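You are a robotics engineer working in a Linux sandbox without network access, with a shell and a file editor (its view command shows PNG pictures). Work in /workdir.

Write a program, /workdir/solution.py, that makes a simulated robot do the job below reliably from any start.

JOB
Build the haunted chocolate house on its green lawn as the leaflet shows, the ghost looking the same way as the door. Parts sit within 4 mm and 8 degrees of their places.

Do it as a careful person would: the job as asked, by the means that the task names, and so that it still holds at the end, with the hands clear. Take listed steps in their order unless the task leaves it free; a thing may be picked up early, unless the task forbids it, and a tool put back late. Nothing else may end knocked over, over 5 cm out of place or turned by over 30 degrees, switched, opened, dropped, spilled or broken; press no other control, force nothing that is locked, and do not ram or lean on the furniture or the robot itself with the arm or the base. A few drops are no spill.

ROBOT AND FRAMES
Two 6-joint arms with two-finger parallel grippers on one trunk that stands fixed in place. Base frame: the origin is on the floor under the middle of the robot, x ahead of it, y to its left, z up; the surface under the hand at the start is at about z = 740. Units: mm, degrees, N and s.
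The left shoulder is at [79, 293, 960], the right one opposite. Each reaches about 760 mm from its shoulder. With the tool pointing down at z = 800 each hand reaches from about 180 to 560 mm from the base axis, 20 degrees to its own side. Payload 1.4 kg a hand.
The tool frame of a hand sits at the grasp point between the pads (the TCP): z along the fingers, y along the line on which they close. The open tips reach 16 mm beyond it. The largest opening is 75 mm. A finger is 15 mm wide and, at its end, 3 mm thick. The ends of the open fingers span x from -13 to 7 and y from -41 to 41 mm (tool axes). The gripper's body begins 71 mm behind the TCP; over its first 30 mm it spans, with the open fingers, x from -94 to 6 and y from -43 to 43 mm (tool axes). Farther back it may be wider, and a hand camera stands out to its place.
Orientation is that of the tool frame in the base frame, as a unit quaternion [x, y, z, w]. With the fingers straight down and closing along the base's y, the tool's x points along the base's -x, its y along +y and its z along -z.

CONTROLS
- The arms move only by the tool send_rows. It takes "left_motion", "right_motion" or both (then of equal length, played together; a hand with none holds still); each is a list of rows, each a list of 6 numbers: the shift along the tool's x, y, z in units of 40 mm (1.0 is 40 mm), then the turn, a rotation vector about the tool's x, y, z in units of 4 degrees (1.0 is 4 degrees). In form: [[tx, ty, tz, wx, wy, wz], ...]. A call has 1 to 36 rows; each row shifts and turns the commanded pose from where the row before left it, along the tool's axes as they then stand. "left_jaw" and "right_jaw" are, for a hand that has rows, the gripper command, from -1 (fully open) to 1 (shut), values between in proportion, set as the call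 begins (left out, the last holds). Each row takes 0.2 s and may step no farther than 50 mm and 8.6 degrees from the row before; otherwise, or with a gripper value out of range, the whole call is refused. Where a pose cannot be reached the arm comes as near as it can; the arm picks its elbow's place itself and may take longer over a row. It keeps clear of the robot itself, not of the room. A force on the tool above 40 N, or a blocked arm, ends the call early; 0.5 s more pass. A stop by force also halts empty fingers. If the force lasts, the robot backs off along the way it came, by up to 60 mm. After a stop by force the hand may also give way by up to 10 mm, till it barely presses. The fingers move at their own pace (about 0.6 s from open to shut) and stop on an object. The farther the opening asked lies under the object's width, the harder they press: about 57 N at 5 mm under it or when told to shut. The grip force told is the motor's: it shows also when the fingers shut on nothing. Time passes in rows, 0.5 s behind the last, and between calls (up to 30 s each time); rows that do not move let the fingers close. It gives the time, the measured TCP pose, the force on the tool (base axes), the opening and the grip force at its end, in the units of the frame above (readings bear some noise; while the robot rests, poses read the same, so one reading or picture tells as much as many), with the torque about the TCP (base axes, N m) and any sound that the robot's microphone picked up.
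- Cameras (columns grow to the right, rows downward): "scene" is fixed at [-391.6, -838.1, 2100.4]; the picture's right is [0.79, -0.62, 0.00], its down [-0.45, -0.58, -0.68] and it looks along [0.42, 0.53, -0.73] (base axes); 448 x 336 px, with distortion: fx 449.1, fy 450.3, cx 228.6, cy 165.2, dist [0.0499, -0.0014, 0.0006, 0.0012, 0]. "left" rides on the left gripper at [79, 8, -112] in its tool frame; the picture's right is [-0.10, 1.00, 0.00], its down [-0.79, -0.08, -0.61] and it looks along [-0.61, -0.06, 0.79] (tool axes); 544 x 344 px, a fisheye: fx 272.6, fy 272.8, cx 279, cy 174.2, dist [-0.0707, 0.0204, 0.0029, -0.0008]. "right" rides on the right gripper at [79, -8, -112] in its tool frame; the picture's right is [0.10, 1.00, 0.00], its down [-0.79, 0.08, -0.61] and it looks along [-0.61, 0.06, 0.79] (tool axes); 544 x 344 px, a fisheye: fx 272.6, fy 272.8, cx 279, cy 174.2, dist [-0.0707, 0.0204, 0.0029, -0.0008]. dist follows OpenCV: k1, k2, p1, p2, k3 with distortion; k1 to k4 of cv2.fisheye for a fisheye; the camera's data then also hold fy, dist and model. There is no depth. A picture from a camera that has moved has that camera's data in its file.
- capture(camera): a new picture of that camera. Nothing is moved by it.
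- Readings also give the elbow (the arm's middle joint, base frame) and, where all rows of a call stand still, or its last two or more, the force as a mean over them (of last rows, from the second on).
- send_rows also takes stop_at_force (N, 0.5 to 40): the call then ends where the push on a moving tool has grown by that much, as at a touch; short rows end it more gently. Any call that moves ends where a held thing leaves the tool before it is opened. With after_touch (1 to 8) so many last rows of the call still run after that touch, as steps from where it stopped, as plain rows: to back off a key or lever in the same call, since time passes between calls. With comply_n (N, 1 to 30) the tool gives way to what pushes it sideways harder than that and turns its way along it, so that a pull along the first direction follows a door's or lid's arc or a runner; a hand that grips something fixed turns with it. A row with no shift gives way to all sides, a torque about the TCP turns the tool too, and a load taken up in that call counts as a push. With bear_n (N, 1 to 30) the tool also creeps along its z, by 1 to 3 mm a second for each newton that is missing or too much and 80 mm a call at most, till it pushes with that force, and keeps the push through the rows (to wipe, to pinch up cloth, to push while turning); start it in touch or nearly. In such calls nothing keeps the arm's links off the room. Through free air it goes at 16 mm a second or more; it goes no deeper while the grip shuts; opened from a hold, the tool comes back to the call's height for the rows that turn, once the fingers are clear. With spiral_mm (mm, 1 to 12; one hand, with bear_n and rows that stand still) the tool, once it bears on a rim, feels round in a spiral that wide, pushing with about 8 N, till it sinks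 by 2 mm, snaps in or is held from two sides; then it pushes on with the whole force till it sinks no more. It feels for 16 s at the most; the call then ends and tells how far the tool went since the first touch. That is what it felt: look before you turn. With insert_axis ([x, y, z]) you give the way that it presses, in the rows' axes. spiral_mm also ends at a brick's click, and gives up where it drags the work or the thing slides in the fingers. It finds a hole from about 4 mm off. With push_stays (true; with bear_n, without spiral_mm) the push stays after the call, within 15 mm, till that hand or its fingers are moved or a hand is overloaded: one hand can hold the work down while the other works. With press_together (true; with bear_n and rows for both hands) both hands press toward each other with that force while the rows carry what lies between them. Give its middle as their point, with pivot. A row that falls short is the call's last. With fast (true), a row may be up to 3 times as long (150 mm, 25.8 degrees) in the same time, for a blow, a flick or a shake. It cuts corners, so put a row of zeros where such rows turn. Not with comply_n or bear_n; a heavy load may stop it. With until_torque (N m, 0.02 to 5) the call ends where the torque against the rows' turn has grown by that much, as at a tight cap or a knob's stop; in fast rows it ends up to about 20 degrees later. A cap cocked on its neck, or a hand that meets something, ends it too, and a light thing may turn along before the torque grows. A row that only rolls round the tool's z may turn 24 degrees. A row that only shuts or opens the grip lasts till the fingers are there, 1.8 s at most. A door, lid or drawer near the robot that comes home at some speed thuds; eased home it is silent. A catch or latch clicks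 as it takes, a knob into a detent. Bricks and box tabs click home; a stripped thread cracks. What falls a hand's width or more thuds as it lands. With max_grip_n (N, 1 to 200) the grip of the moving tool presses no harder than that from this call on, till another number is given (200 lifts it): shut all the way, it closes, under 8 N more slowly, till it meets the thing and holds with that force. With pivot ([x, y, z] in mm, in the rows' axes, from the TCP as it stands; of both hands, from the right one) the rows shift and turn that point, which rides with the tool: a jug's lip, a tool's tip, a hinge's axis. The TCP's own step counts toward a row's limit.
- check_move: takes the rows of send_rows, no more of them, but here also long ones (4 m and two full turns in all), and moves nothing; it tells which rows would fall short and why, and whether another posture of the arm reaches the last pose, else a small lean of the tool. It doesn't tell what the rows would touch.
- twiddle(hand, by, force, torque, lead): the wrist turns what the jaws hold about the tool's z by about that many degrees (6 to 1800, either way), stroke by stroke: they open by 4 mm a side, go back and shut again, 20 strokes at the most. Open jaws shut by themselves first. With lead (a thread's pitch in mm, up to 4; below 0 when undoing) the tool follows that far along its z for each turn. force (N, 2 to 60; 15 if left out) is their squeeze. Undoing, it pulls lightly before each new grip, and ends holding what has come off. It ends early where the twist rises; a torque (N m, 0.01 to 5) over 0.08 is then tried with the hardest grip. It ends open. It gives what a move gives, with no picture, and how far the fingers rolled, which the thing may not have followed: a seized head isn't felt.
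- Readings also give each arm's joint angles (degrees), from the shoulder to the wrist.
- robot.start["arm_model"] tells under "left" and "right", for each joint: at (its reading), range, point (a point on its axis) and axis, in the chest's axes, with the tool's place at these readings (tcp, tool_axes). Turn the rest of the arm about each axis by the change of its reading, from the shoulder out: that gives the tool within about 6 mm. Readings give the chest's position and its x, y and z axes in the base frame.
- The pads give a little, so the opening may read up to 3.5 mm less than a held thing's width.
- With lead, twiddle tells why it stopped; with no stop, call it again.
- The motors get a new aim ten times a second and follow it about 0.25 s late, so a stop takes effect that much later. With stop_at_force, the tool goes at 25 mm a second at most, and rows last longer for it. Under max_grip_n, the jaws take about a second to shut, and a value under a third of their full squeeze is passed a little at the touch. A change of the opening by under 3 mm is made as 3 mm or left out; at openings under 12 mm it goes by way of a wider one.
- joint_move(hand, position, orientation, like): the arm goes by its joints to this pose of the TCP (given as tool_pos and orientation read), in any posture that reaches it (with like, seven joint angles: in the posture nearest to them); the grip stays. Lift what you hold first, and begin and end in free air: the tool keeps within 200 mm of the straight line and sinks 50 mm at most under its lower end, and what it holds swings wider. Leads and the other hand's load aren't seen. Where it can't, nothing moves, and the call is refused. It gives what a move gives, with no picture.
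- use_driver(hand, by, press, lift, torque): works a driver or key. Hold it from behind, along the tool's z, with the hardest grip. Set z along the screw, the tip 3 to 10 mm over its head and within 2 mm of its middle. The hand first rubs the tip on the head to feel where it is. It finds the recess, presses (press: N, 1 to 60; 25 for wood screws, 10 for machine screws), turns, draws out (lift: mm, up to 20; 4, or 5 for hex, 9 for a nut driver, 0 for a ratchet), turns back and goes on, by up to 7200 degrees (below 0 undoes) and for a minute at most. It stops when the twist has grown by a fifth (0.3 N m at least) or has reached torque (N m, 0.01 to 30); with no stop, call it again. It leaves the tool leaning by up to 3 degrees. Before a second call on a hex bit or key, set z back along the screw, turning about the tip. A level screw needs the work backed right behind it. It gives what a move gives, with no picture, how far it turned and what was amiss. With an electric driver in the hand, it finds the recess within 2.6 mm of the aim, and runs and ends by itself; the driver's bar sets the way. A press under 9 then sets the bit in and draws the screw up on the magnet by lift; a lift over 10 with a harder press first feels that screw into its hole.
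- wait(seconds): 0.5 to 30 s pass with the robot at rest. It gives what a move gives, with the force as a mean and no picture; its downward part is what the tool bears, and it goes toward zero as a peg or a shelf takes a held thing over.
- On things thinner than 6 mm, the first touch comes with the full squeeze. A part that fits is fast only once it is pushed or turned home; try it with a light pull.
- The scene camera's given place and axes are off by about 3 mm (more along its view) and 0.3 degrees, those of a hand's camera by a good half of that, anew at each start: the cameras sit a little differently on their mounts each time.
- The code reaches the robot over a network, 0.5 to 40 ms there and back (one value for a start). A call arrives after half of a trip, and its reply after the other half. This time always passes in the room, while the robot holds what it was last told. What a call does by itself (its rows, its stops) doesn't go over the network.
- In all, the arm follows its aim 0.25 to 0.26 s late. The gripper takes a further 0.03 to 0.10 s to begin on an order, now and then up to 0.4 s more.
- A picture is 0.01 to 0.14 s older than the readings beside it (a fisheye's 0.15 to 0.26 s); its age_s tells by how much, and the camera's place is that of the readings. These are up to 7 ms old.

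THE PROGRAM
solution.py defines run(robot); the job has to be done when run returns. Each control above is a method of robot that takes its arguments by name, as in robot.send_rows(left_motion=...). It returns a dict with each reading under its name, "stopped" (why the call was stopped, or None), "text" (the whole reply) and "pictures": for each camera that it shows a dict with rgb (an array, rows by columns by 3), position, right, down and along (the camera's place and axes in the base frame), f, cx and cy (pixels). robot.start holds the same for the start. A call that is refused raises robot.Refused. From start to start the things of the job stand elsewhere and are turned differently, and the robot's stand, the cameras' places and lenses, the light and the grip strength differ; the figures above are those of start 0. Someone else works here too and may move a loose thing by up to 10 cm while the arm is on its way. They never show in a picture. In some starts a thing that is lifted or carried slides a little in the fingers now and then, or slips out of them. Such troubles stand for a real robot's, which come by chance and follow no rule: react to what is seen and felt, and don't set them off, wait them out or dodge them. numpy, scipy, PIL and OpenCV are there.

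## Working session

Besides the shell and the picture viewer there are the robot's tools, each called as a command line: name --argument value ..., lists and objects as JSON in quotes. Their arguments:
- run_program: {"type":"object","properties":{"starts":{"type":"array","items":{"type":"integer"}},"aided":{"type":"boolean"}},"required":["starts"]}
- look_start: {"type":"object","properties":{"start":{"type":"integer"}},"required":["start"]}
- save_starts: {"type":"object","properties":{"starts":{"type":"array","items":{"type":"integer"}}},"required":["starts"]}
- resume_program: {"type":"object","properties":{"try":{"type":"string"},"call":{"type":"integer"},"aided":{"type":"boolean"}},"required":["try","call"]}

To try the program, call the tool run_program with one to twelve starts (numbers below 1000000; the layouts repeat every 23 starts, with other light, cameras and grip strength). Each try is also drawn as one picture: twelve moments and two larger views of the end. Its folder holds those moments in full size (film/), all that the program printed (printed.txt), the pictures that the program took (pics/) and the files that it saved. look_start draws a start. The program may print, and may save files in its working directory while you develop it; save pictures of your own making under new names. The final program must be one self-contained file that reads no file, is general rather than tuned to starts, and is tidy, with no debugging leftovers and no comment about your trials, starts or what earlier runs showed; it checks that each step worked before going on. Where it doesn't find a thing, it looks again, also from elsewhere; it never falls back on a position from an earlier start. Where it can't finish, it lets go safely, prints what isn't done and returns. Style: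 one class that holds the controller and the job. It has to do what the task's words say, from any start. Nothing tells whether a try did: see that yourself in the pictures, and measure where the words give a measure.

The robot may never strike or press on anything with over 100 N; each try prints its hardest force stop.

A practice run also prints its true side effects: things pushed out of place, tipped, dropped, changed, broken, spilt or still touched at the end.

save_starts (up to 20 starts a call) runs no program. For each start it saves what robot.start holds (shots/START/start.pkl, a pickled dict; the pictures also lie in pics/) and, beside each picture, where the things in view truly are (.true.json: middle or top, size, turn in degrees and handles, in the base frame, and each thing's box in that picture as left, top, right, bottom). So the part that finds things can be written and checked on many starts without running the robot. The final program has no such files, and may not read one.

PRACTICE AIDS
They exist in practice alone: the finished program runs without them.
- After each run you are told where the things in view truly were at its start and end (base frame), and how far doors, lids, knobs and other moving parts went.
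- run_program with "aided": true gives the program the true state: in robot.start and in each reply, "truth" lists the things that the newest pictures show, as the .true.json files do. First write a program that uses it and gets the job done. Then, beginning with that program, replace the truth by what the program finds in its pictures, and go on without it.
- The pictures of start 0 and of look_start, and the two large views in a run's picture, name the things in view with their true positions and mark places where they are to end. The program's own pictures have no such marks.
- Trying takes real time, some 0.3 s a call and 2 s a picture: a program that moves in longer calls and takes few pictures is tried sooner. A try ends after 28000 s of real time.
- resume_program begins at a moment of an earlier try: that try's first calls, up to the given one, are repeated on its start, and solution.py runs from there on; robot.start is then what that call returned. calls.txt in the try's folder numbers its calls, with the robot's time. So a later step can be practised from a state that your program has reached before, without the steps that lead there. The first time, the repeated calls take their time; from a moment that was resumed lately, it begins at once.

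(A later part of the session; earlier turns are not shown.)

View /tmp/m.png

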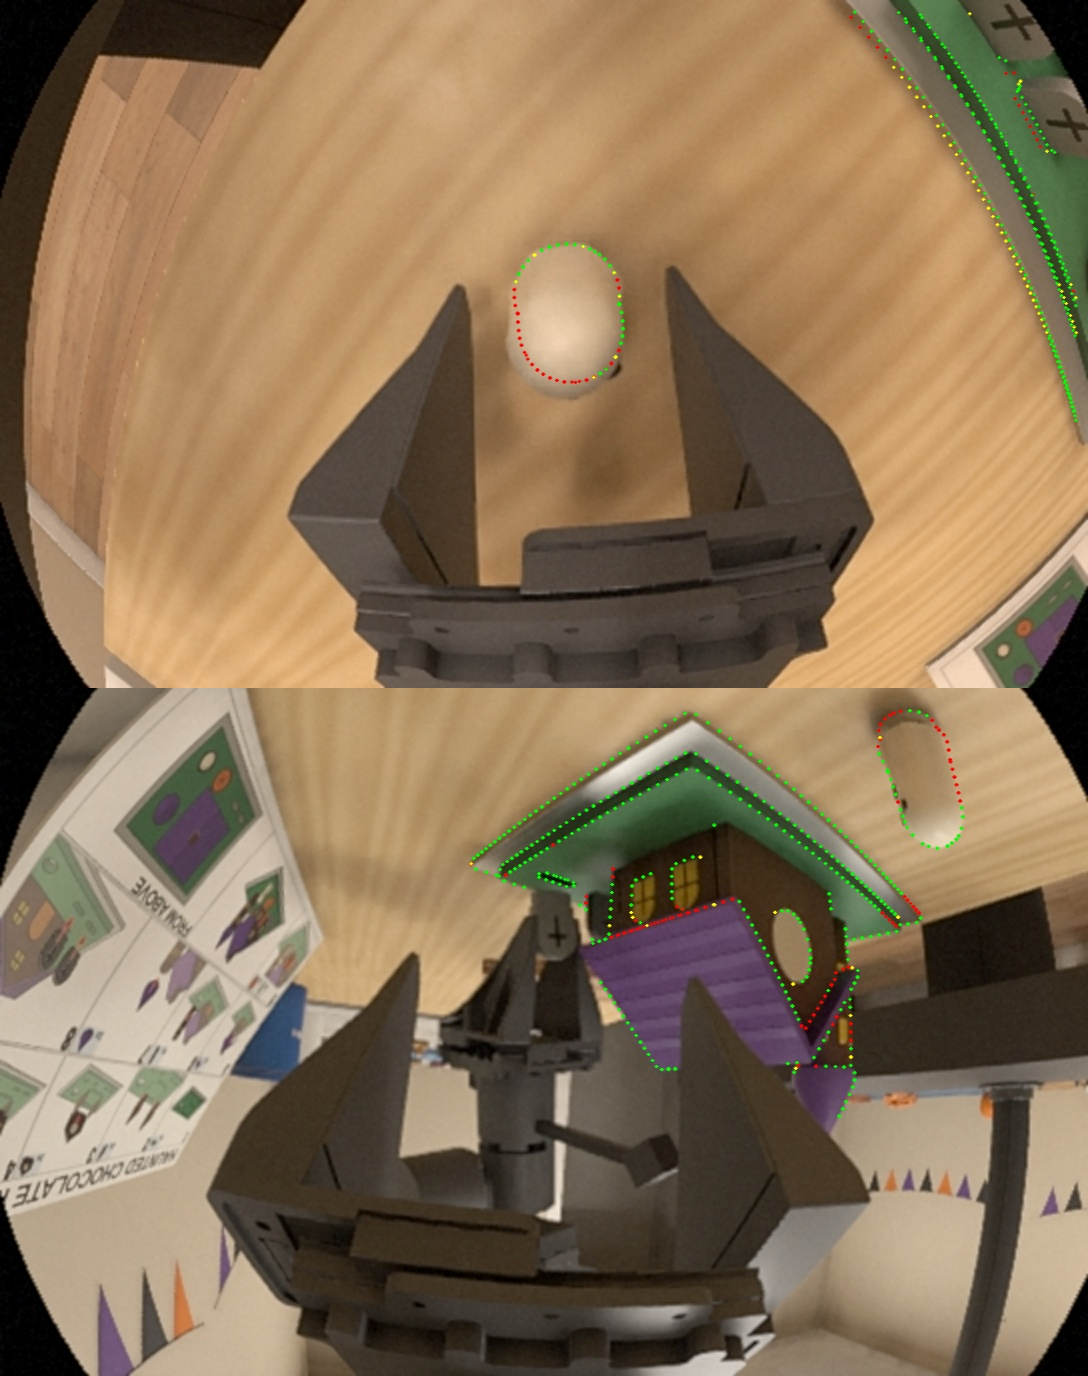

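```bash
cd /workdir && export OMP_NUM_THREADS=1 OPENBLAS_NUM_THREADS=1
python3 - <<'E'
from ed import F
F('p2').sub("""    def fit(self, view, things):
        \"\"\"Updates everything with the edges of these things. Returns the share of their outline that was met.\"\"\"""",
"""    def fit(self, view, things, by_colour=True):
        \"\"\"Updates everything with the edges of these things. Returns the share of their outline that was met.\"\"\"""")
F('p2').sub("""        errors, _ = self.align(view, line)
        self.correct(errors)
        size = len(errors)""","""        size = len(self.covariance)
        errors = self.align(view, line)[0] if by_colour else np.zeros(size)
        self.correct(errors)""")
F('p2').sub("""        framed &= (inner != COLOUR['hole'])""","""        framed &= (owner != self.lawn.number) | (points[:, 2] > 1)  # the side of the lawn's plate mirrors the table
        framed &= (inner != COLOUR['hole'])""")
F('p3').cut("    def track(self, view, thing):","        if thing is self.lawn and thing.shown > 60:",'''    def track(self, view, thing):
        """Fits a thing where it was, by colours or by edges alone, or where it has slid if that is clearly better."""
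        before, family, support, enough = self.remember(), self.family(thing), None, 0.0
        for by_colour, slid in ((True, False), (False, False), (True, True)):
            self.restore(before)
            if slid:
                enough = max(0.6, support + 0.12)
                self.loosen(thing, self.slack(thing))
                self.loosen(view.arm.tool, spread(*JOLT) * (thing is self.lawn and bool(self.holder())))
            share = self.fit(view, family, by_colour)
            if share >= enough:
                support, enough, best = share, share + 0.05, self.remember()
                seen = [(member.support, member.shown) for member in family]
            if support >= 0.85 or not any(shown for _, shown in seen):
                break
        self.restore(best if support >= 0.45 else before)
        for member, values in zip(family, seen):
            member.support, member.shown = values
''')
F('p3').sub("""    def in_hand(self, thing):
        return any(thing is arm.held for arm in self.arms.values())
""","""    def holder(self):
        return next((arm for arm in self.arms.values() if arm.held), None)

    def in_hand(self, thing):
        return any(thing is arm.held for arm in self.arms.values())
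""")
E
cat ed.py; grep -n "if thing is self.lawn and thing.shown > 60" -B4 -A3 src/p3.py
cat > /tmp/x9.py <<'E'
def main(b):
    L,Rt=b.arms['left'],b.arms['right']
    def hand_gap():
        return b.clearance(Rt,Rt.joints[None],Rt.gap,b.body(L,L.joints))[0]
    # thing frame T: the giver (left) comes along its own z; receiver poses given in the giver's tool frame
    cases={'opposite crossed':(turn(X,180)@turn(Z,90),40,0),'right angle parallel':(shift(22,0,0)@turn(Y,-90)@turn(Z,180),30,0),
           '135 crossed':(shift(5,0,0)@turn(Y,-135)@turn(Z,90),46,0)}
    rng=np.random.default_rng(0)
    for name,(rel,gap,_) in cases.items():
        N=60000
        P=np.tile(np.eye(4),(N,1,1));P[:,:3,:3]=Rotation.random(N,random_state=1).as_matrix();P[:,:3,3]=rng.uniform((330,-100,960),(480,100,1050),(N,3))
        ja,jb,jc=b.joints_for(L,P),b.joints_for(Rt,P@rel),b.joints_for(Rt,P@rel@shift(z=-90))
        room=np.min([joint_room(j) for j in (ja,jb,jc)],0)
        for k in np.argsort(-room)[:200]:
            if b.clearance(L,ja[k][None],gap,b.obstacles())[0]>25 and b.clearance(Rt,jc[k][None],gap,b.obstacles()+b.body(L,ja[k]))[0]>25:break
        print(name,'room',room[k],ja[k],jb[k])
        b.travel(L,ja[k],gap);b.travel(Rt,jc[k],gap,False)
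        for back in (60,40,30,20,15,10,5,0):
            try: b.slide(Rt,b.place(L.tool)@rel@shift(z=-back),0.3)
            except RuntimeError as e: print(back,e,b.reply['text'][:500]);break
            print(back,'model gap %.1f'%hand_gap(),b.reply['right_contact_force'])
            if hand_gap()<7:break
        b.robot.capture(camera='right')
        b.slide(Rt,b.place(L.tool)@rel@shift(z=-90),0.3)
E
./build.sh dev /tmp/x9.py
```

```text
class F:
    def __init__(s,name): s.f=f'/workdir/src/{name}.py' if '.' not in name else name;s.p=open(s.f).read()
    def sub(s,a,b):
        assert s.p.count(a)==1,(a,s.p.count(a));s.p=s.p.replace(a,b);open(s.f,'w').write(s.p);return s
    def cut(s,a,b,new):
        i=s.p.index(a);j=s.p.index(b,i);s.p=s.p[:i]+new+s.p[j:];open(s.f,'w').write(s.p);return s
36-                break
37-        self.restore(best if support >= 0.45 else before)
38-        for member, values in zip(family, seen):
39-            member.support, member.shown = values
40:        if thing is self.lawn and thing.shown > 60:
41-            thing.missed = thing.support < 0.45
42-        elif support >= 0.45 or thing is not self.lawn and sum(member.shown for member in family) > 25:
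43-            thing.missed = support < 0.45
```

run_program --starts '[19]' --aided true

```text
start 19: the program ran to its end; ended at 71 s after 31 calls; force stops 0; side effects: none; picture: runs/025_start19/film.png
truly, at the start (base frame, mm): chocolate lawn middle [455.0, 56.0, 748.0], turned -84.0 degrees; moon gable middle [541.0, 289.0, 807.0], turned -89.0 degrees; door gable middle [493.0, 288.0, 807.0], turned -89.0 degrees; purple roof middle [494.0, -213.0, 786.0], turned 163.0 degrees; side wall middle [445.0, 288.0, 780.0], turned -89.0 degrees; side wall middle [397.0, 287.0, 780.0], turned -89.0 degrees; round tower middle [311.0, -317.0, 799.0], turned 119.0 degrees; purple spire middle [276.0, -82.0, 772.0], turned -31.0 degrees; tombstone middle [348.0, 315.0, 770.0], turned -89.0 degrees; tombstone middle [349.0, 259.0, 770.0], turned -89.0 degrees; chocolate ghost middle [383.0, -358.0, 769.0], turned 94.0 degrees; chocolate pumpkin middle [292.0, 45.0, 763.0], turned -41.0 degrees; slotted block middle [445.0, 288.0, 749.0], turned -89.0 degrees
truly, at the end (base frame, mm): chocolate lawn middle [455.0, 56.0, 748.0], turned -84.0 degrees; moon gable middle [541.0, 289.0, 807.0], turned -89.0 degrees; door gable middle [493.0, 288.0, 807.0], turned -89.0 degrees; purple roof middle [494.0, -213.0, 786.0], turned 163.0 degrees; side wall middle [445.0, 288.0, 780.0], turned -89.0 degrees; side wall middle [397.0, 287.0, 780.0], turned -89.0 degrees; round tower middle [311.0, -317.0, 799.0], turned 119.0 degrees; purple spire middle [276.0, -82.0, 772.0], turned -31.0 degrees; tombstone middle [348.0, 315.0, 770.0], turned -89.0 degrees; tombstone middle [349.0, 259.0, 770.0], turned -89.0 degrees; chocolate ghost middle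 [383.0, -358.0, 769.0], turned 94.0 degrees; chocolate pumpkin middle [292.0, 45.0, 763.0], turned -41.0 degrees; slotted block middle [445.0, 288.0, 749.0], turned -89.0 degrees; leaflet middle [750.0, 28.0, 873.0], turned -93.0 degrees
real 82 s, cpu 2 s, sim 71 s, left 11
```

```bash
cd /workdir && grep -v ' play ' runs/025_start19/log.txt | cut -c1-420; ls runs/025_start19/pics
```

```text
opposite crossed room 15.959405239992122 [ 17.8  -0.1 153.  -66.6  18.4 -44.8] [ 32.   17.8 125.5 -51.   31.4  39.8]
60 model gap 27.3 [-0.4, 0.1, -0.2]
40 model gap 11.9 [-0.8, -0.2, 0.6]
30 model gap 9.6 [-0.9, -0.1, 0.0]
20 model gap 8.4 [-1.6, -0.6, 0.7]
15 model gap 5.2 [0.4, -0.1, -0.9]
right angle parallel room 23.637131656564748 [ 21.6  17.5 141.1 -63.9  78.6  92.4] [ 27.   29.  123.6 -58.7  59.8  92.6]
60 model gap 28.0 [-0.2, -0.5, 0.8]
40 model gap 28.0 [0.7, 0.1, -1.1]
30 model gap 27.1 [-0.7, -0.6, 0.4]
20 model gap 16.4 [-0.8, -0.5, 0.2]
15 model gap 11.7 [-0.4, -0.8, 0.2]
10 model gap 6.9 [-1.1, -1.3, 0.3]
135 crossed room 32.02673133357691 [ 11.    6.7 115.8  10.7  34.   81.3] [ 35.1  10.8 121.6 -39.2  58.1  34.5]
60 model gap 28.0 [0.1, 0.6, 1.5]
40 model gap 15.3 [-0.9, -0.7, 0.1]
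30 model gap 12.0 [0.0, -0.5, 1.0]
20 model gap 7.4 [-0.5, -0.3, -0.7]
15 model gap 6.3 [-0.9, -0.3, 0.1]
000_left.json
000_left.png
000_right.json
000_right.png
000_scene.json
000_scene.png
012_right.json
012_right.png
027_right.json
027_right.png
040_right.json
040_right.png
```

```bash
cd /workdir && export OMP_NUM_THREADS=1 OPENBLAS_NUM_THREADS=1; cat > a.py <<'E'
from lk import *
ims=[]
def crop(run,n,c,r=80):
    b,arm=load(run,n);pic=b.robot.r.pic;P=np.linalg.inv(b.place(arm.camera));q=apply(P,np.array(c,float))[0]
    if q[2]/length(q)<.6: return
    e1=unit(np.cross([0,1,0],q));e2=unit(np.cross(q,e1));u,v=np.meshgrid(*[np.linspace(-r,r,300)]*2)
    im=sample(pic['rgb'],to_pixels(pic,q+u[...,None]*e1+v[...,None]*e2))[::-1,::-1,::-1]
    ims.append((255*(im/255)**.6).astype(np.uint8))
ns=[int(os.path.basename(f)[2:5]) for f in sorted(glob.glob('runs/024_start30/ck???_look.pkl'))]
for n in [n for n in ns if n>288][:8]: crop('024_start30',n,(541,-83,760))
ims=ims[:5]
for n in [n for n in ns if n<288][::-1][:12:2]: crop('024_start30',n,(480,-112,799))
ims=ims[:10]+[ims[0]*0]*(10-len(ims))
cv2.imwrite('/tmp/m.png',np.vstack([np.hstack(ims[:5]),np.hstack(ims[5:])]))
E
python3 a.py
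```

```text
(no output)
```

View /tmp/m.png

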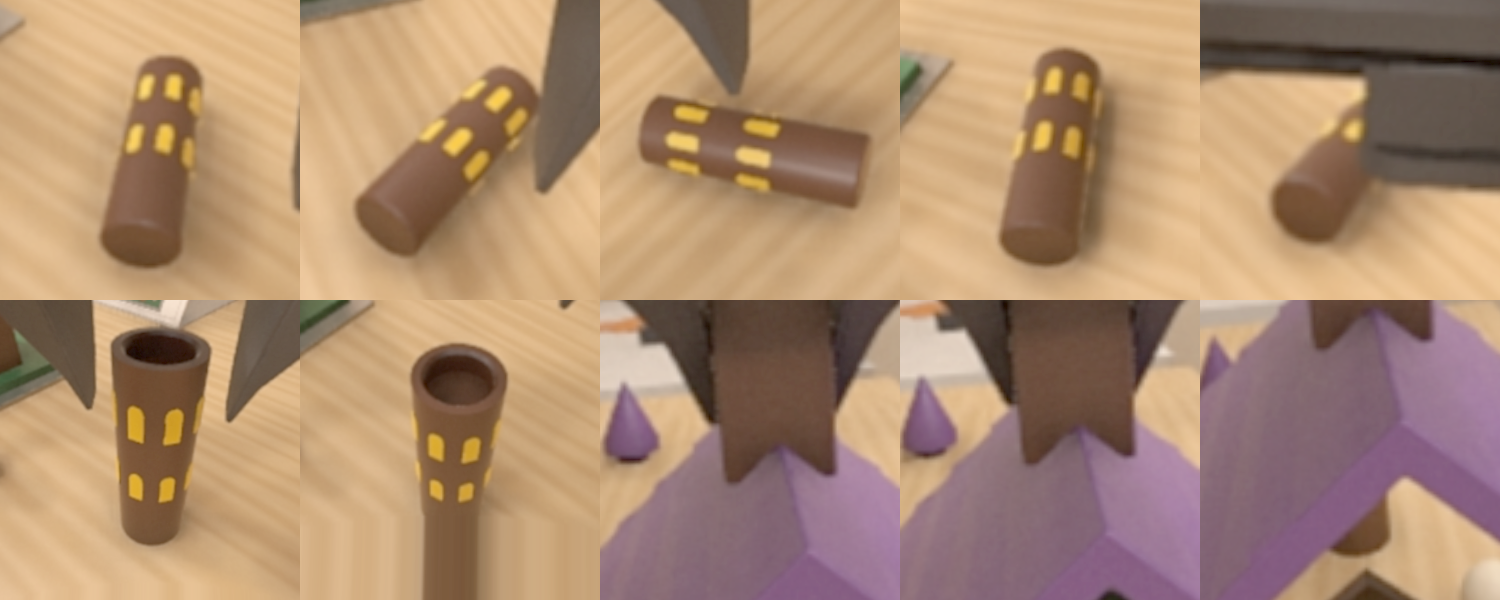

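```bash
cd /workdir && export OMP_NUM_THREADS=1 OPENBLAS_NUM_THREADS=1; python3 - <<'E'
from ed import F
# ---- p1
F('p1').sub('''def sample(image, pixels):
    """An image's values at a table of pixels."""
    return cv2.remap(image, pixels.astype(np.float32), None, cv2.INTER_LINEAR, borderMode=cv2.BORDER_REPLICATE)
''','''def sample(image, pixels):
    """An image's values at a table of pixels."""
    return np.concatenate([cv2.remap(image, rows, None, cv2.INTER_LINEAR, borderMode=cv2.BORDER_REPLICATE)
                           for rows in np.array_split(pixels.astype(np.float32), len(pixels) // 30000 + 1)])
''')
F('p1').sub('''def first_hits(shape, pose, rays):''','''def surface(kind, count=200):
    """Points spread over a thing's surface, with their outward normals and their colours."""
    shape, hulls = MODELS[kind], [ConvexHull(corners) for corners, _ in MODELS[kind].pieces[:MODELS[kind].bodies]]
    triangles = np.vstack([hull.points[hull.simplices] for hull in hulls])
    areas = np.cumsum(length(np.cross(triangles[:, 1] - triangles[:, 0], triangles[:, 2] - triangles[:, 0])))
    chosen = np.searchsorted(areas, (np.arange(count) + 0.5) / count * areas[-1])
    points = (np.random.default_rng(0).dirichlet((1, 1, 1), count)[..., None] * triangles[chosen]).sum(1)
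    normals = np.vstack([hull.equations[:, :3] for hull in hulls])[chosen]
    colours = np.repeat(shape.colours[:shape.bodies], [len(hull.simplices) for hull in hulls])[chosen]
    covers = np.maximum.reduceat((points + 0.3 * normals) @ shape.planes[:, :3].T + shape.planes[:, 3], shape.firsts, 1) < 0
    colours = np.where(covers.any(1), shape.colours[covers.argmax(1)], colours)
    colours[(kind == 'tower') & (np.abs(points[:, 2:] - TOWER_WINDOWS).min(1) < 8)] = COLOUR['yellow']
    bare = ~covers[:, :shape.bodies].any(1)
    return points[bare].astype(np.float32), normals[bare].astype(np.float32), colours[bare]


def first_hits(shape, pose, rays):''')
F('p1').sub("GABLE = (plate(","TOWER_WINDOWS = 61, 95\nGABLE = (plate(")
# ---- p2
F('p2').sub("RESTS = {}\n","")
F('p2').sub("LEANS = range(-72, 73, 8)\n",'''LEANS = range(-72, 73, 8)

# Pinches for a part that has fallen over: the point, the line along which the fingers close and the width there.
GABLE_PINCHES = [((side * x, 0, z), line, width) for side in (-1, 1) for x, z, line, width in
                 ((55.2, 38.9, (0.14 * side, 0, 0.99), 61.3), (42, 24, (0, 1, 0), 8), (38, 66, (0, 1, 0), 8))]
PINCHES = {
    'side wall': [((0, 0, 32), (0, 0, 1), 64), ((-14, 0, 32), (0, 0, 1), 64), ((14, 0, 32), (0, 0, 1), 64),
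                  *(((x, 0, z), (0, 1, 0), 8) for x in (-24, 24) for z in (22, 52))],
    'moon gable': GABLE_PINCHES, 'door gable': GABLE_PINCHES,
    'tombstone': [((0, 0, 15), (1, 0, 0), 30), ((0, 0, 24), (1, 0, 0), 30), ((0, 0, 9), (0, 1, 0), 8)],
    'roof': [((side * x, y, z), (0.67 * side, 0, 0.74), 5) for side in (-1, 1)
             for x, y, z in ((55.5, 0, 11.7), (37, -42, 28.5), (37, 42, 28.5))],
    'tower': [((0, 0, 55), (1, 0, 0), 40), ((0, 0, 35), (1, 0, 0), 40)],
    'spire': [((0, 0, 13), (1, 0, 0), 46)],
    'ghost': [((0, 0, 15), (1, 0, 0), 33), ((0, 0, 26), (1, 0, 0), 30)],
    'pumpkin': [((0, 0, 22), (1, 0, 0), 39.5)],
}
# Poses in which a hand may offer a thing to the other one.
MEETINGS = np.tile(np.eye(4), (5000, 1, 1))
MEETINGS[:, :3, :3] = Rotation.random(len(MEETINGS), random_state=0).as_matrix()
MEETINGS[:, :3, 3] = np.random.default_rng(0).uniform((300, -220, 850), (520, 220, 1020), (len(MEETINGS), 3))
WITHDRAWAL = np.array([shift(z=-z) for z in (0, 10, 22, 38, 58, 85)])
''')
F('p2').sub("ATTEMPTS = 12","ATTEMPTS = 24")
F('p2').sub("""                                 cost=cost + (lean / 35) ** 2 + 9 * (kind in TRAYS and lean > 0), failures=0))""",
"""                                 cost=cost + (lean / 35) ** 2 + 9 * (kind in TRAYS and lean > 0), failures=0,
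                                 pinch=False, sink=0))""")
F('p2').sub("support=0.0, shown=0, missed=False, attempts=0,","support=0.0, shown=0, missed=False, dropped=None, origin=None, attempts=0,")
F('p2').cut("    def candidates(self, thing, views):","    def find_edge(self, views):" ,"") if False else None
s=open('src/p2.py').read();i=s.index("    def candidates(self, thing, views):")
print(repr(s[-200:]));print(open('src/p3.py').read()[:300])
E
```

```text
' thing.shape.corners)[:, 0].min() for thing in self.things\n                if thing.parent is None and thing.pose is not None]\n        self.edge = min(xs[np.cumsum(votes.sum(0)).argmin()] + 3, *feet)\n'

    def look(self, arm, trusting=False):
        """Takes a picture at rest and follows every thing that it should show.

        A trusting look refines what another has just made sure of.
        """
        if not self.resting:
            self.take_readings(self.robot.wait(seconds=0.5))
       
```

```bash
cd /workdir && export OMP_NUM_THREADS=1 OPENBLAS_NUM_THREADS=1; python3 - <<'E'
from ed import F
F('p2').cut("    def candidates(self, thing, views):","    def find_edge(self, views):",'''    def clues(self, view):
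        """For every third pixel of a view: the odds of each colour, and the depth and colour of what is known there."""
        self.follow(view.arm, view.joints)
        pixels = np.stack(np.meshgrid(np.arange(1, view.rgb.shape[1], 3), np.arange(1, view.rgb.shape[0], 3)), -1)
        depth, colour, _ = (values.reshape(pixels.shape[:2])
                            for values in self.cast(view, to_rays(view.lens, pixels.reshape(-1, 2))))
        camera = np.linalg.inv(self.place(view.arm.camera)).astype(np.float32)
        return Record(camera=camera, lens=view.lens, depth=depth, colour=colour, framed=self.framed(view, pixels),
                      odds=np.array([cv2.blur(odds, (3, 3))[1::3, 1::3] for odds in view.odds]))

    def stands_shown(self, thing, views):
        """Upright poses on the table at which a thing's colours show in these views, the best first, and their spacing."""
        thing.pose = np.eye(4)
        members = [(member.shape, self.place(member)) for member in self.family(thing)]
        thing.pose = None
        inner = np.vstack([apply(pose, (corners + corners.mean(0)) / 2) for shape, pose in members
                           for corners, colour in shape.pieces[:shape.bodies] if colour != 'wood'])
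        inner = inner[np.linspace(0, len(inner) - 1, 16).astype(int)]
        outer = np.vstack([apply(pose, shape.corners) for shape, pose in members])
        outer = outer[(outer @ AROUND.T).argmax(0)]
        outer = outer * [1, 1, 0] + [0, 0, inner[:, 2].mean()] + AROUND * (8 + 0.2 * (outer * AROUND).sum(1))[:, None]
        colours = sorted({colour for shape, _ in members for colour in shape.colours} - {COLOUR['wood']})
        clues = [self.clues(view) for view in views]
        for clue in clues:
            bare = clue.framed & (clue.colour < 0)
            clue.image = np.dstack([clue.odds[colours].sum(0) * bare, bare])
        stride = np.ptp(outer[:, :2], axis=0).min() * (0.22 if thing.kind in ROUND else 0.12)
        grid, found, best = table_grid(LEAFLET_AREA if thing is self.leaflet else WORK_AREA, stride), [], []
        for yaw in self.yaws(thing, 30):
            points = (grid[:, None] + apply(turn(Z, yaw), np.vstack([inner, outer]))).astype(np.float32)
            total = sum(sample(clue.image, (to_pixels(clue.lens, apply(clue.camera, points)) - 1) / 3) for clue in clues)
            within, without = total[:, :len(inner)].sum(1), total[:, len(inner):].sum(1)
            score = within[:, 0] / (within[:, 1] + 0.3 * len(inner)) - without[:, 0] / (without[:, 1] + 1)
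            found += [(score[k], shift(*grid[k]) @ turn(Z, yaw)) for k in np.argsort(-score)[:40]]
        for score, stand in sorted(found, key=lambda entry: -entry[0]):
            if score > 0.08 and all(length((stand - other)[:3, 3]) > 3 * stride for other in best):
                best.append(stand)
        return best[:4], stride

    def yaws(self, thing, step):
        if thing is self.leaflet:
            return np.arange(-120, -59, step)
        return np.arange(0, 1 if thing.kind in ROUND else 180 if thing.kind == 'roof' else 360, step)

    def suppose(self, thing, stand, stride):
        """Stands a thing on the table in the mind, about a stride from where it may be."""
        self.reset(thing, None, stand, spread(stride, stride, 0.3, 0.1, 0.1, 0 if thing.kind in ROUND else 7))

    def facing(self, thing, views):
        """The views that should show a thing, the best first."""
        sizes = []
        for view in views:
            self.follow(view.arm, view.joints)
            sizes.append(len(self.outline(view, self.family(thing)).owner))
        return [views[k] for k in np.argsort(sizes)[::-1] if sizes[k] >= 12]

    def confirm(self, thing, views):
        """Fits a thing in each of these views. Returns the share of its outline that was met."""
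        met = shown = 0
        for view in views:
            self.follow(view.arm, view.joints)
            support = self.try_fit(view, thing, 0.55)
            count = sum(member.shown for member in self.family(thing))
            met, shown = met + support * count, shown + count
        return met / (shown + 8)

    def settle_on(self, thing, memory):
        """Ends a search with what it has found. Returns whether the thing is known."""
        self.restore(memory)
        self.take_readings(self.reply)
        thing.face, thing.missed = np.zeros(len(FACINGS)), thing.pose is None
        return thing.pose is not None

    def seek(self, thing, views):
        """Finds a thing that stands on the table in these views. It stays unknown unless its outline is met well."""
        thing.parent = None
        stands, stride = self.stands_shown(thing, views)
        blank = self.remember()
        best = 0.5, blank
        for stand in stands:
            self.suppose(thing, stand, stride)
            ranked, matches = self.facing(thing, views), []
            for yaw in self.yaws(thing, 15) if ranked else ():
                self.follow(ranked[0].arm, ranked[0].joints)
                self.suppose(thing, shift(*stand[:3, 3]) @ turn(Z, yaw), stride)
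                line = self.outline(ranked[0], self.family(thing), spacing=7.0)
                if len(line.owner) >= 6:
                    errors, match = self.align(ranked[0], line)
                    matches.append((match, thing.pose @ as_pose(errors[thing.span] * [1, 1, 0, 0, 0, 1])))
            for _, pose in sorted(matches, key=lambda entry: -entry[0])[:3]:
                self.suppose(thing, pose, stride)
                best = max(best, (self.confirm(thing, ranked[:5]), self.remember()), key=lambda entry: entry[0])
                self.restore(blank)
            self.restore(blank)
            if best[0] > 0.7:
                break
        return self.settle_on(thing, best[1])

    def lies_shown(self, thing, views):
        """Poses of any kind at which a part's colours show best in these views, with their scores; by random search."""
        points, normals, colours = surface(thing.kind)
        middle, radius, random = thing.shape.middle, thing.shape.radius, np.random.default_rng(thing.attempts)
        clues = [self.clues(view) for view in views]
        for clue in clues:
            news = clue.odds * (clue.colour != np.arange(len(COLOUR))[:, None, None])
            clue.gains = (news - 0.4 * (1 - clue.odds)) * clue.framed
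            clue.image = cv2.blur(news[np.unique(colours)].sum(0) * clue.framed, (int(radius / 5),) * 2)

        def rated(middles, attitudes):
            """The poses, none of them sunk into the table, and their scores."""
            poses = np.tile(np.eye(4, dtype=np.float32), (len(middles), 1, 1))
            poses[:, :3, :3] = attitudes
            poses[:, :3, 3] = middles - attitudes @ middle
            height = apply(poses, thing.shape.corners)[..., 2].min(1) - TABLE
            poses[:, 2, 3] -= height.clip(max=0)
            scores = 0
            for clue in clues:
                seen = apply(clue.camera @ poses, points)
                depth = length(seen)
                area = -np.einsum('npk,npk->np', normals @ (clue.camera @ poses)[:, :3, :3].swapaxes(1, 2), seen) / depth ** 3
                column, row = np.moveaxis((to_pixels(clue.lens, seen) / 3).astype(int), -1, 0)
                row, column = row.clip(0, len(clue.depth) - 1), column.clip(0, len(clue.depth[0]) - 1)
                scores += (area.clip(0) * (depth < clue.depth[row, column] + 4) * clue.gains[colours, row, column]).mean(1)
            return poses, scores * 4e5 / len(clues) * (1 - height.clip(0) / 400)

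        grid = table_grid(((self.edge, WORK_AREA[0][1]), WORK_AREA[1]), 8)[:, None] + np.outer([8, 25, 50, 90], [0, 0, 1])
        glow = sum(np.sqrt(sample(clue.image, to_pixels(clue.lens, apply(clue.camera, grid)) / 3).clip(0)) for clue in clues)
        glow, grid, found = glow.ravel(), grid.reshape(-1, 3), []
        for _ in range(3):
            spot = grid[glow.argmax()]
            glow[length((grid - spot)[:, :2]) < 1.5 * radius] = 0
            tilts = turn(X, random.choice([0, 90, 90, -90], 1200)) @ turn(Z, random.choice([0, 180], 1200))
            attitudes = np.vstack([(turn(Z, random.uniform(0, 360, 1200)) @ tilts)[:, :3, :3], MEETINGS[:1200, :3, :3]])
            poses, scores = rated(spot + random.normal(size=(len(attitudes), 3)) * (5 + radius / 5), attitudes)
            found += zip(scores, poses)
        seeds = np.array([pose for _, pose in distinct(thing, found, 0.5 * radius, 24)])
        for stride in np.geomspace(0.22, 0.02, 12):
            steps = random.normal(size=(len(seeds), 50, 6)) * stride * (np.arange(50) > 0)[:, None]
            attitudes = Rotation.from_rotvec(1.3 * steps[..., 3:].reshape(-1, 3)).as_matrix() @ seeds[:, :3, :3].repeat(50, 0)
            poses, scores = rated((apply(seeds, middle) + 0.7 * radius * steps[..., :3]).reshape(-1, 3), attitudes)
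            chosen = scores.reshape(-1, 50).argmax(1) + 50 * np.arange(len(seeds))
            seeds = poses[chosen]
        return distinct(thing, zip(scores[chosen], seeds), 0.3 * radius, 6)

    def seek_fallen(self, thing, views):
        """Finds a part in these views, however it lies. It stays unknown unless two views show its outline well."""
        thing.parent = thing.pose = None
        guesses, about = self.lies_shown(thing, views), adjoint(shift(*thing.shape.middle))
        blank = self.remember()
        best = 0.0, blank
        for score, pose in guesses if guesses[0][0] > 0.04 else ():
            pose = shift(*pose[:3, 3]) @ as_pose(as_step(pose) * [0, 0, 0, 1, 1, 1])
            self.reset(thing, None, pose, about @ spread(3, 3, 3, 7, 7, 7 * (thing.kind not in ROUND)) @ about.T)
            ranked = self.facing(thing, views)
            if len(ranked) >= 2:
                support = self.confirm(thing, ranked + ranked[:1])
                if support > 0.5:
                    best = max(best, (support + 0.5 * score / guesses[0][0], self.remember()), key=lambda entry: entry[0])
            self.restore(blank)
        return self.settle_on(thing, best[1])

''')
F('p2').sub('''def list_grasps(kind):''','''def table_grid(area, stride):
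    return np.stack(np.meshgrid(np.arange(*area[0], stride), np.arange(*area[1], stride), TABLE), -1).reshape(-1, 3)


def distinct(thing, scored, apart, count):
    """The best of some scored poses of a thing that differ from each other by this distance."""
    ends = thing.shape.middle + thing.shape.radius * np.array([(0, 0, 1), (0, 0, -1), (thing.kind not in ROUND, 0, 0)])
    chosen = []
    for score, pose in sorted(scored, key=lambda entry: -entry[0]):
        if all(length(apply(pose, ends) - apply(other, ends)).max() > apart for _, other in chosen):
            chosen.append((score, pose))
            if len(chosen) == count:
                break
    return chosen


def list_grasps(kind):''')
E
python3 - <<'E'
from ed import F
F('dev').sub("""s.say('seek', thing.kind, '%.2f' % thing.trust, found and as_step(thing.pose), '%.1fs' % (time.time() - t))
        return found
""","""s.say('seek', thing.kind, ' '.join('%.2f' % v for v in s.trusts), found and as_step(thing.pose), '%.1fs' % (time.time() - t))
        return found

    def confirm(s, thing, views):
        s.trusts.append(super().confirm(thing, views))
        return s.trusts[-1]

    def lies_shown(s, thing, views):
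        out = super().lies_shown(thing, views)
        s.scores = [g[0] for g in out]
        return out

    def seek_fallen(s, thing, views):
        t, s.trusts = time.time(), []
        found = super().seek_fallen(thing, views)
        s.say('seek fallen', thing.kind, ' '.join('%.2f' % v for v in s.scores), '|', ' '.join('%.2f' % v for v in s.trusts),
              found and (apply(thing.pose, thing.shape.middle)[0], 'tilt %.0f' % np.degrees(np.arccos(thing.pose[2, 2].clip(-1, 1)))), '%.1fs' % (time.time() - t),
              [(t['centre'], t['tilt']) for t in s.robot.truth or [] if thing.kind in t['name']])
        return found
""").sub("""        t = time.time()
        found = super().seek(thing, views)""","""        t, s.trusts = time.time(), []
        found = super().seek(thing, views)""")
E
cat > fs.py <<'E'
# offline test of the any-pose search: python3 fs.py RUN KIND N1 N2 N3
from lk import *
run,kind=sys.argv[1:3];ns=[int(v) for v in sys.argv[3:]]
b,arm=load(run,ns[-1]);views=[];th=[t for t in b.things if t.kind==kind and (t.pose is None or t.missed or kind in LOOSE)][0]
th.parent=th.pose=None
for n in ns:
    c,a=load(run,n);arm=b.arms[a.hand]
    for h in b.arms: b.follow(b.arms[h],c.arms[h].joints);b.arms[h].gap=c.arms[h].gap
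    views.append(b.make_view(arm,c.robot.r.pic))
    for t in (b.lawn,b.block): b.track(views[-1],t)
    views[-1].fits=[]
b.robot.truth=c.robot.r.cap.get('truth')
if b.seek_fallen(th,views):
    ims=[]
    for v in views:
        v.fits=[];b.follow(v.arm,v.joints);b.fit(v,[th]);u=to_pixels(v.lens,apply(between(b.place(v.arm.camera),th.pose),th.shape.middle))[0]
        ims.append(cv2.getRectSubPix(draw(v,3),(400,400),tuple(3*u)))
    cv2.imwrite('/tmp/fs_%s.png'%kind[:4],np.hstack(ims));print(as_step(th.pose),th.pose[:3,2])
E
python3 fs.py 024_start30 tower $(ls runs/024_start30/ck*_look.pkl | sed 's/.*ck\([0-9]*\)_.*/\1/' | awk '$1>288' | head -3); python3 fs.py 024_start31 ghost 615 618 621;  python3 fs.py 024_start31 spire $(ls runs/024_start31/ck*_look.pkl | sed 's/.*ck\([0-9]*\)_.*/\1/' | awk '$1>330' | head -3)
```

```text
Traceback (most recent call last):
  File "/workdir/fs.py", line 13, in <module>
    if b.seek_fallen(th,views):
       ~~~~~~~~~~~~~^^^^^^^^^^
  File "/tmp/sol_lk.py", line 2129, in seek_fallen
    found = super().seek_fallen(thing, views)
  File "/tmp/sol_lk.py", line 1124, in seek_fallen
    guesses, about = self.lies_shown(thing, views), adjoint(shift(*thing.shape.middle))
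                     ~~~~~~~~~~~~~~~^^^^^^^^^^^^^^
  File "/tmp/sol_lk.py", line 2123, in lies_shown
    out = super().lies_shown(thing, views)
  File "/tmp/sol_lk.py", line 1116, in lies_shown
    poses, scores = rated((apply(seeds, middle) + 0.7 * radius * steps[..., :3]).reshape(-1, 3), attitudes)
                           ~~~~~~~~~~~~~~~~~~~~~^~~~~~~~~~~~~~~~~~~~~~~~~~~~~~~
ValueError: operands could not be broadcast together with shapes (24,24,3) (24,50,3) 
Traceback (most recent call last):
  File "/workdir/fs.py", line 13, in <module>
    if b.seek_fallen(th,views):
       ~~~~~~~~~~~~~^^^^^^^^^^
  File "/tmp/sol_lk.py", line 2129, in seek_fallen
    found = super().seek_fallen(thing, views)
  File "/tmp/sol_lk.py", line 1124, in seek_fallen
    guesses, about = self.lies_shown(thing, views), adjoint(shift(*thing.shape.middle))
                     ~~~~~~~~~~~~~~~^^^^^^^^^^^^^^
  File "/tmp/sol_lk.py", line 2123, in lies_shown
    out = super().lies_shown(thing, views)
  File "/tmp/sol_lk.py", line 1116, in lies_shown
    poses, scores = rated((apply(seeds, middle) + 0.7 * radius * steps[..., :3]).reshape(-1, 3), attitudes)
                           ~~~~~~~~~~~~~~~~~~~~~^~~~~~~~~~~~~~~~~~~~~~~~~~~~~~~
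ValueError: operands could not be broadcast together with shapes (24,24,3) (24,50,3) 
Traceback (most recent call last):
  File "/workdir/fs.py", line 13, in <module>
    if b.seek_fallen(th,views):
       ~~~~~~~~~~~~~^^^^^^^^^^
  File "/tmp/sol_lk.py", line 2129, in seek_fallen
    found = super().seek_fallen(thing, views)
  File "/tmp/sol_lk.py", line 1124, in seek_fallen
    guesses, about = self.lies_shown(thing, views), adjoint(shift(*thing.shape.middle))
                     ~~~~~~~~~~~~~~~^^^^^^^^^^^^^^
  File "/tmp/sol_lk.py", line 2123, in lies_shown
    out = super().lies_shown(thing, views)
  File "/tmp/sol_lk.py", line 1116, in lies_shown
    poses, scores = rated((apply(seeds, middle) + 0.7 * radius * steps[..., :3]).reshape(-1, 3), attitudes)
                           ~~~~~~~~~~~~~~~~~~~~~^~~~~~~~~~~~~~~~~~~~~~~~~~~~~~~
ValueError: operands could not be broadcast together with shapes (24,24,3) (24,50,3) 
```

```bash
cd /workdir && export OMP_NUM_THREADS=1 OPENBLAS_NUM_THREADS=1; python3 - <<'E'
from ed import F
F('p2').sub("rated((apply(seeds, middle) + 0.7","rated((apply(seeds, middle[None]) + 0.7")
E
nx(){ ls runs/$1/ck*_look.pkl | sed 's/.*ck\([0-9]*\)_.*/\1/' | awk "\$1>$2" | head -3; }
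(python3 fs.py 024_start30 tower $(nx 024_start30 288); python3 fs.py 024_start31 ghost 615 618 621;  python3 fs.py 024_start31 spire $(nx 024_start31 330)) 2>&1 | tail -n 12; python3 -c "
import cv2,numpy as np,glob
cv2.imwrite('/tmp/m.png',np.vstack([cv2.imread(f) for f in glob.glob('/tmp/fs_*.png')]))"
```

```text
[297 405.3] seek fallen tower 0.44 0.31 0.29 0.28 0.24 0.15 | 0.53 0.33 0.28 0.66 0.28 0.22 (array([537.7, -87.4, 762.3]), 'tilt 91') 1.5s [([541.0, -83.0, 760.0], 90)]
[ 485.4 -113.   761.6   54.8   88.6   87. ] [ 0.9  0.4 -0. ]
[620 819.3] seek fallen ghost 0.71 0.70 0.68 0.66 0.65 0.65 | 0.49 0.43 0.31 0.41 0.86 0.44 (array([ 281. , -109.4,  754.9]), 'tilt 98') 1.2s [([285.0, -116.0, 755.0], 97)]
[ 303.7 -127.2  758.4   59.6 -102.1  -95.3] [-0.8  0.6 -0.1]
[1006 1442.7] seek fallen spire 0.17 0.15 0.15 0.15 0.15 0.15 | 0.17 0.18 0.26 0.07 0.26 0.21 False 1.2s [([584.0, 177.0, 887.0], 0)]
```

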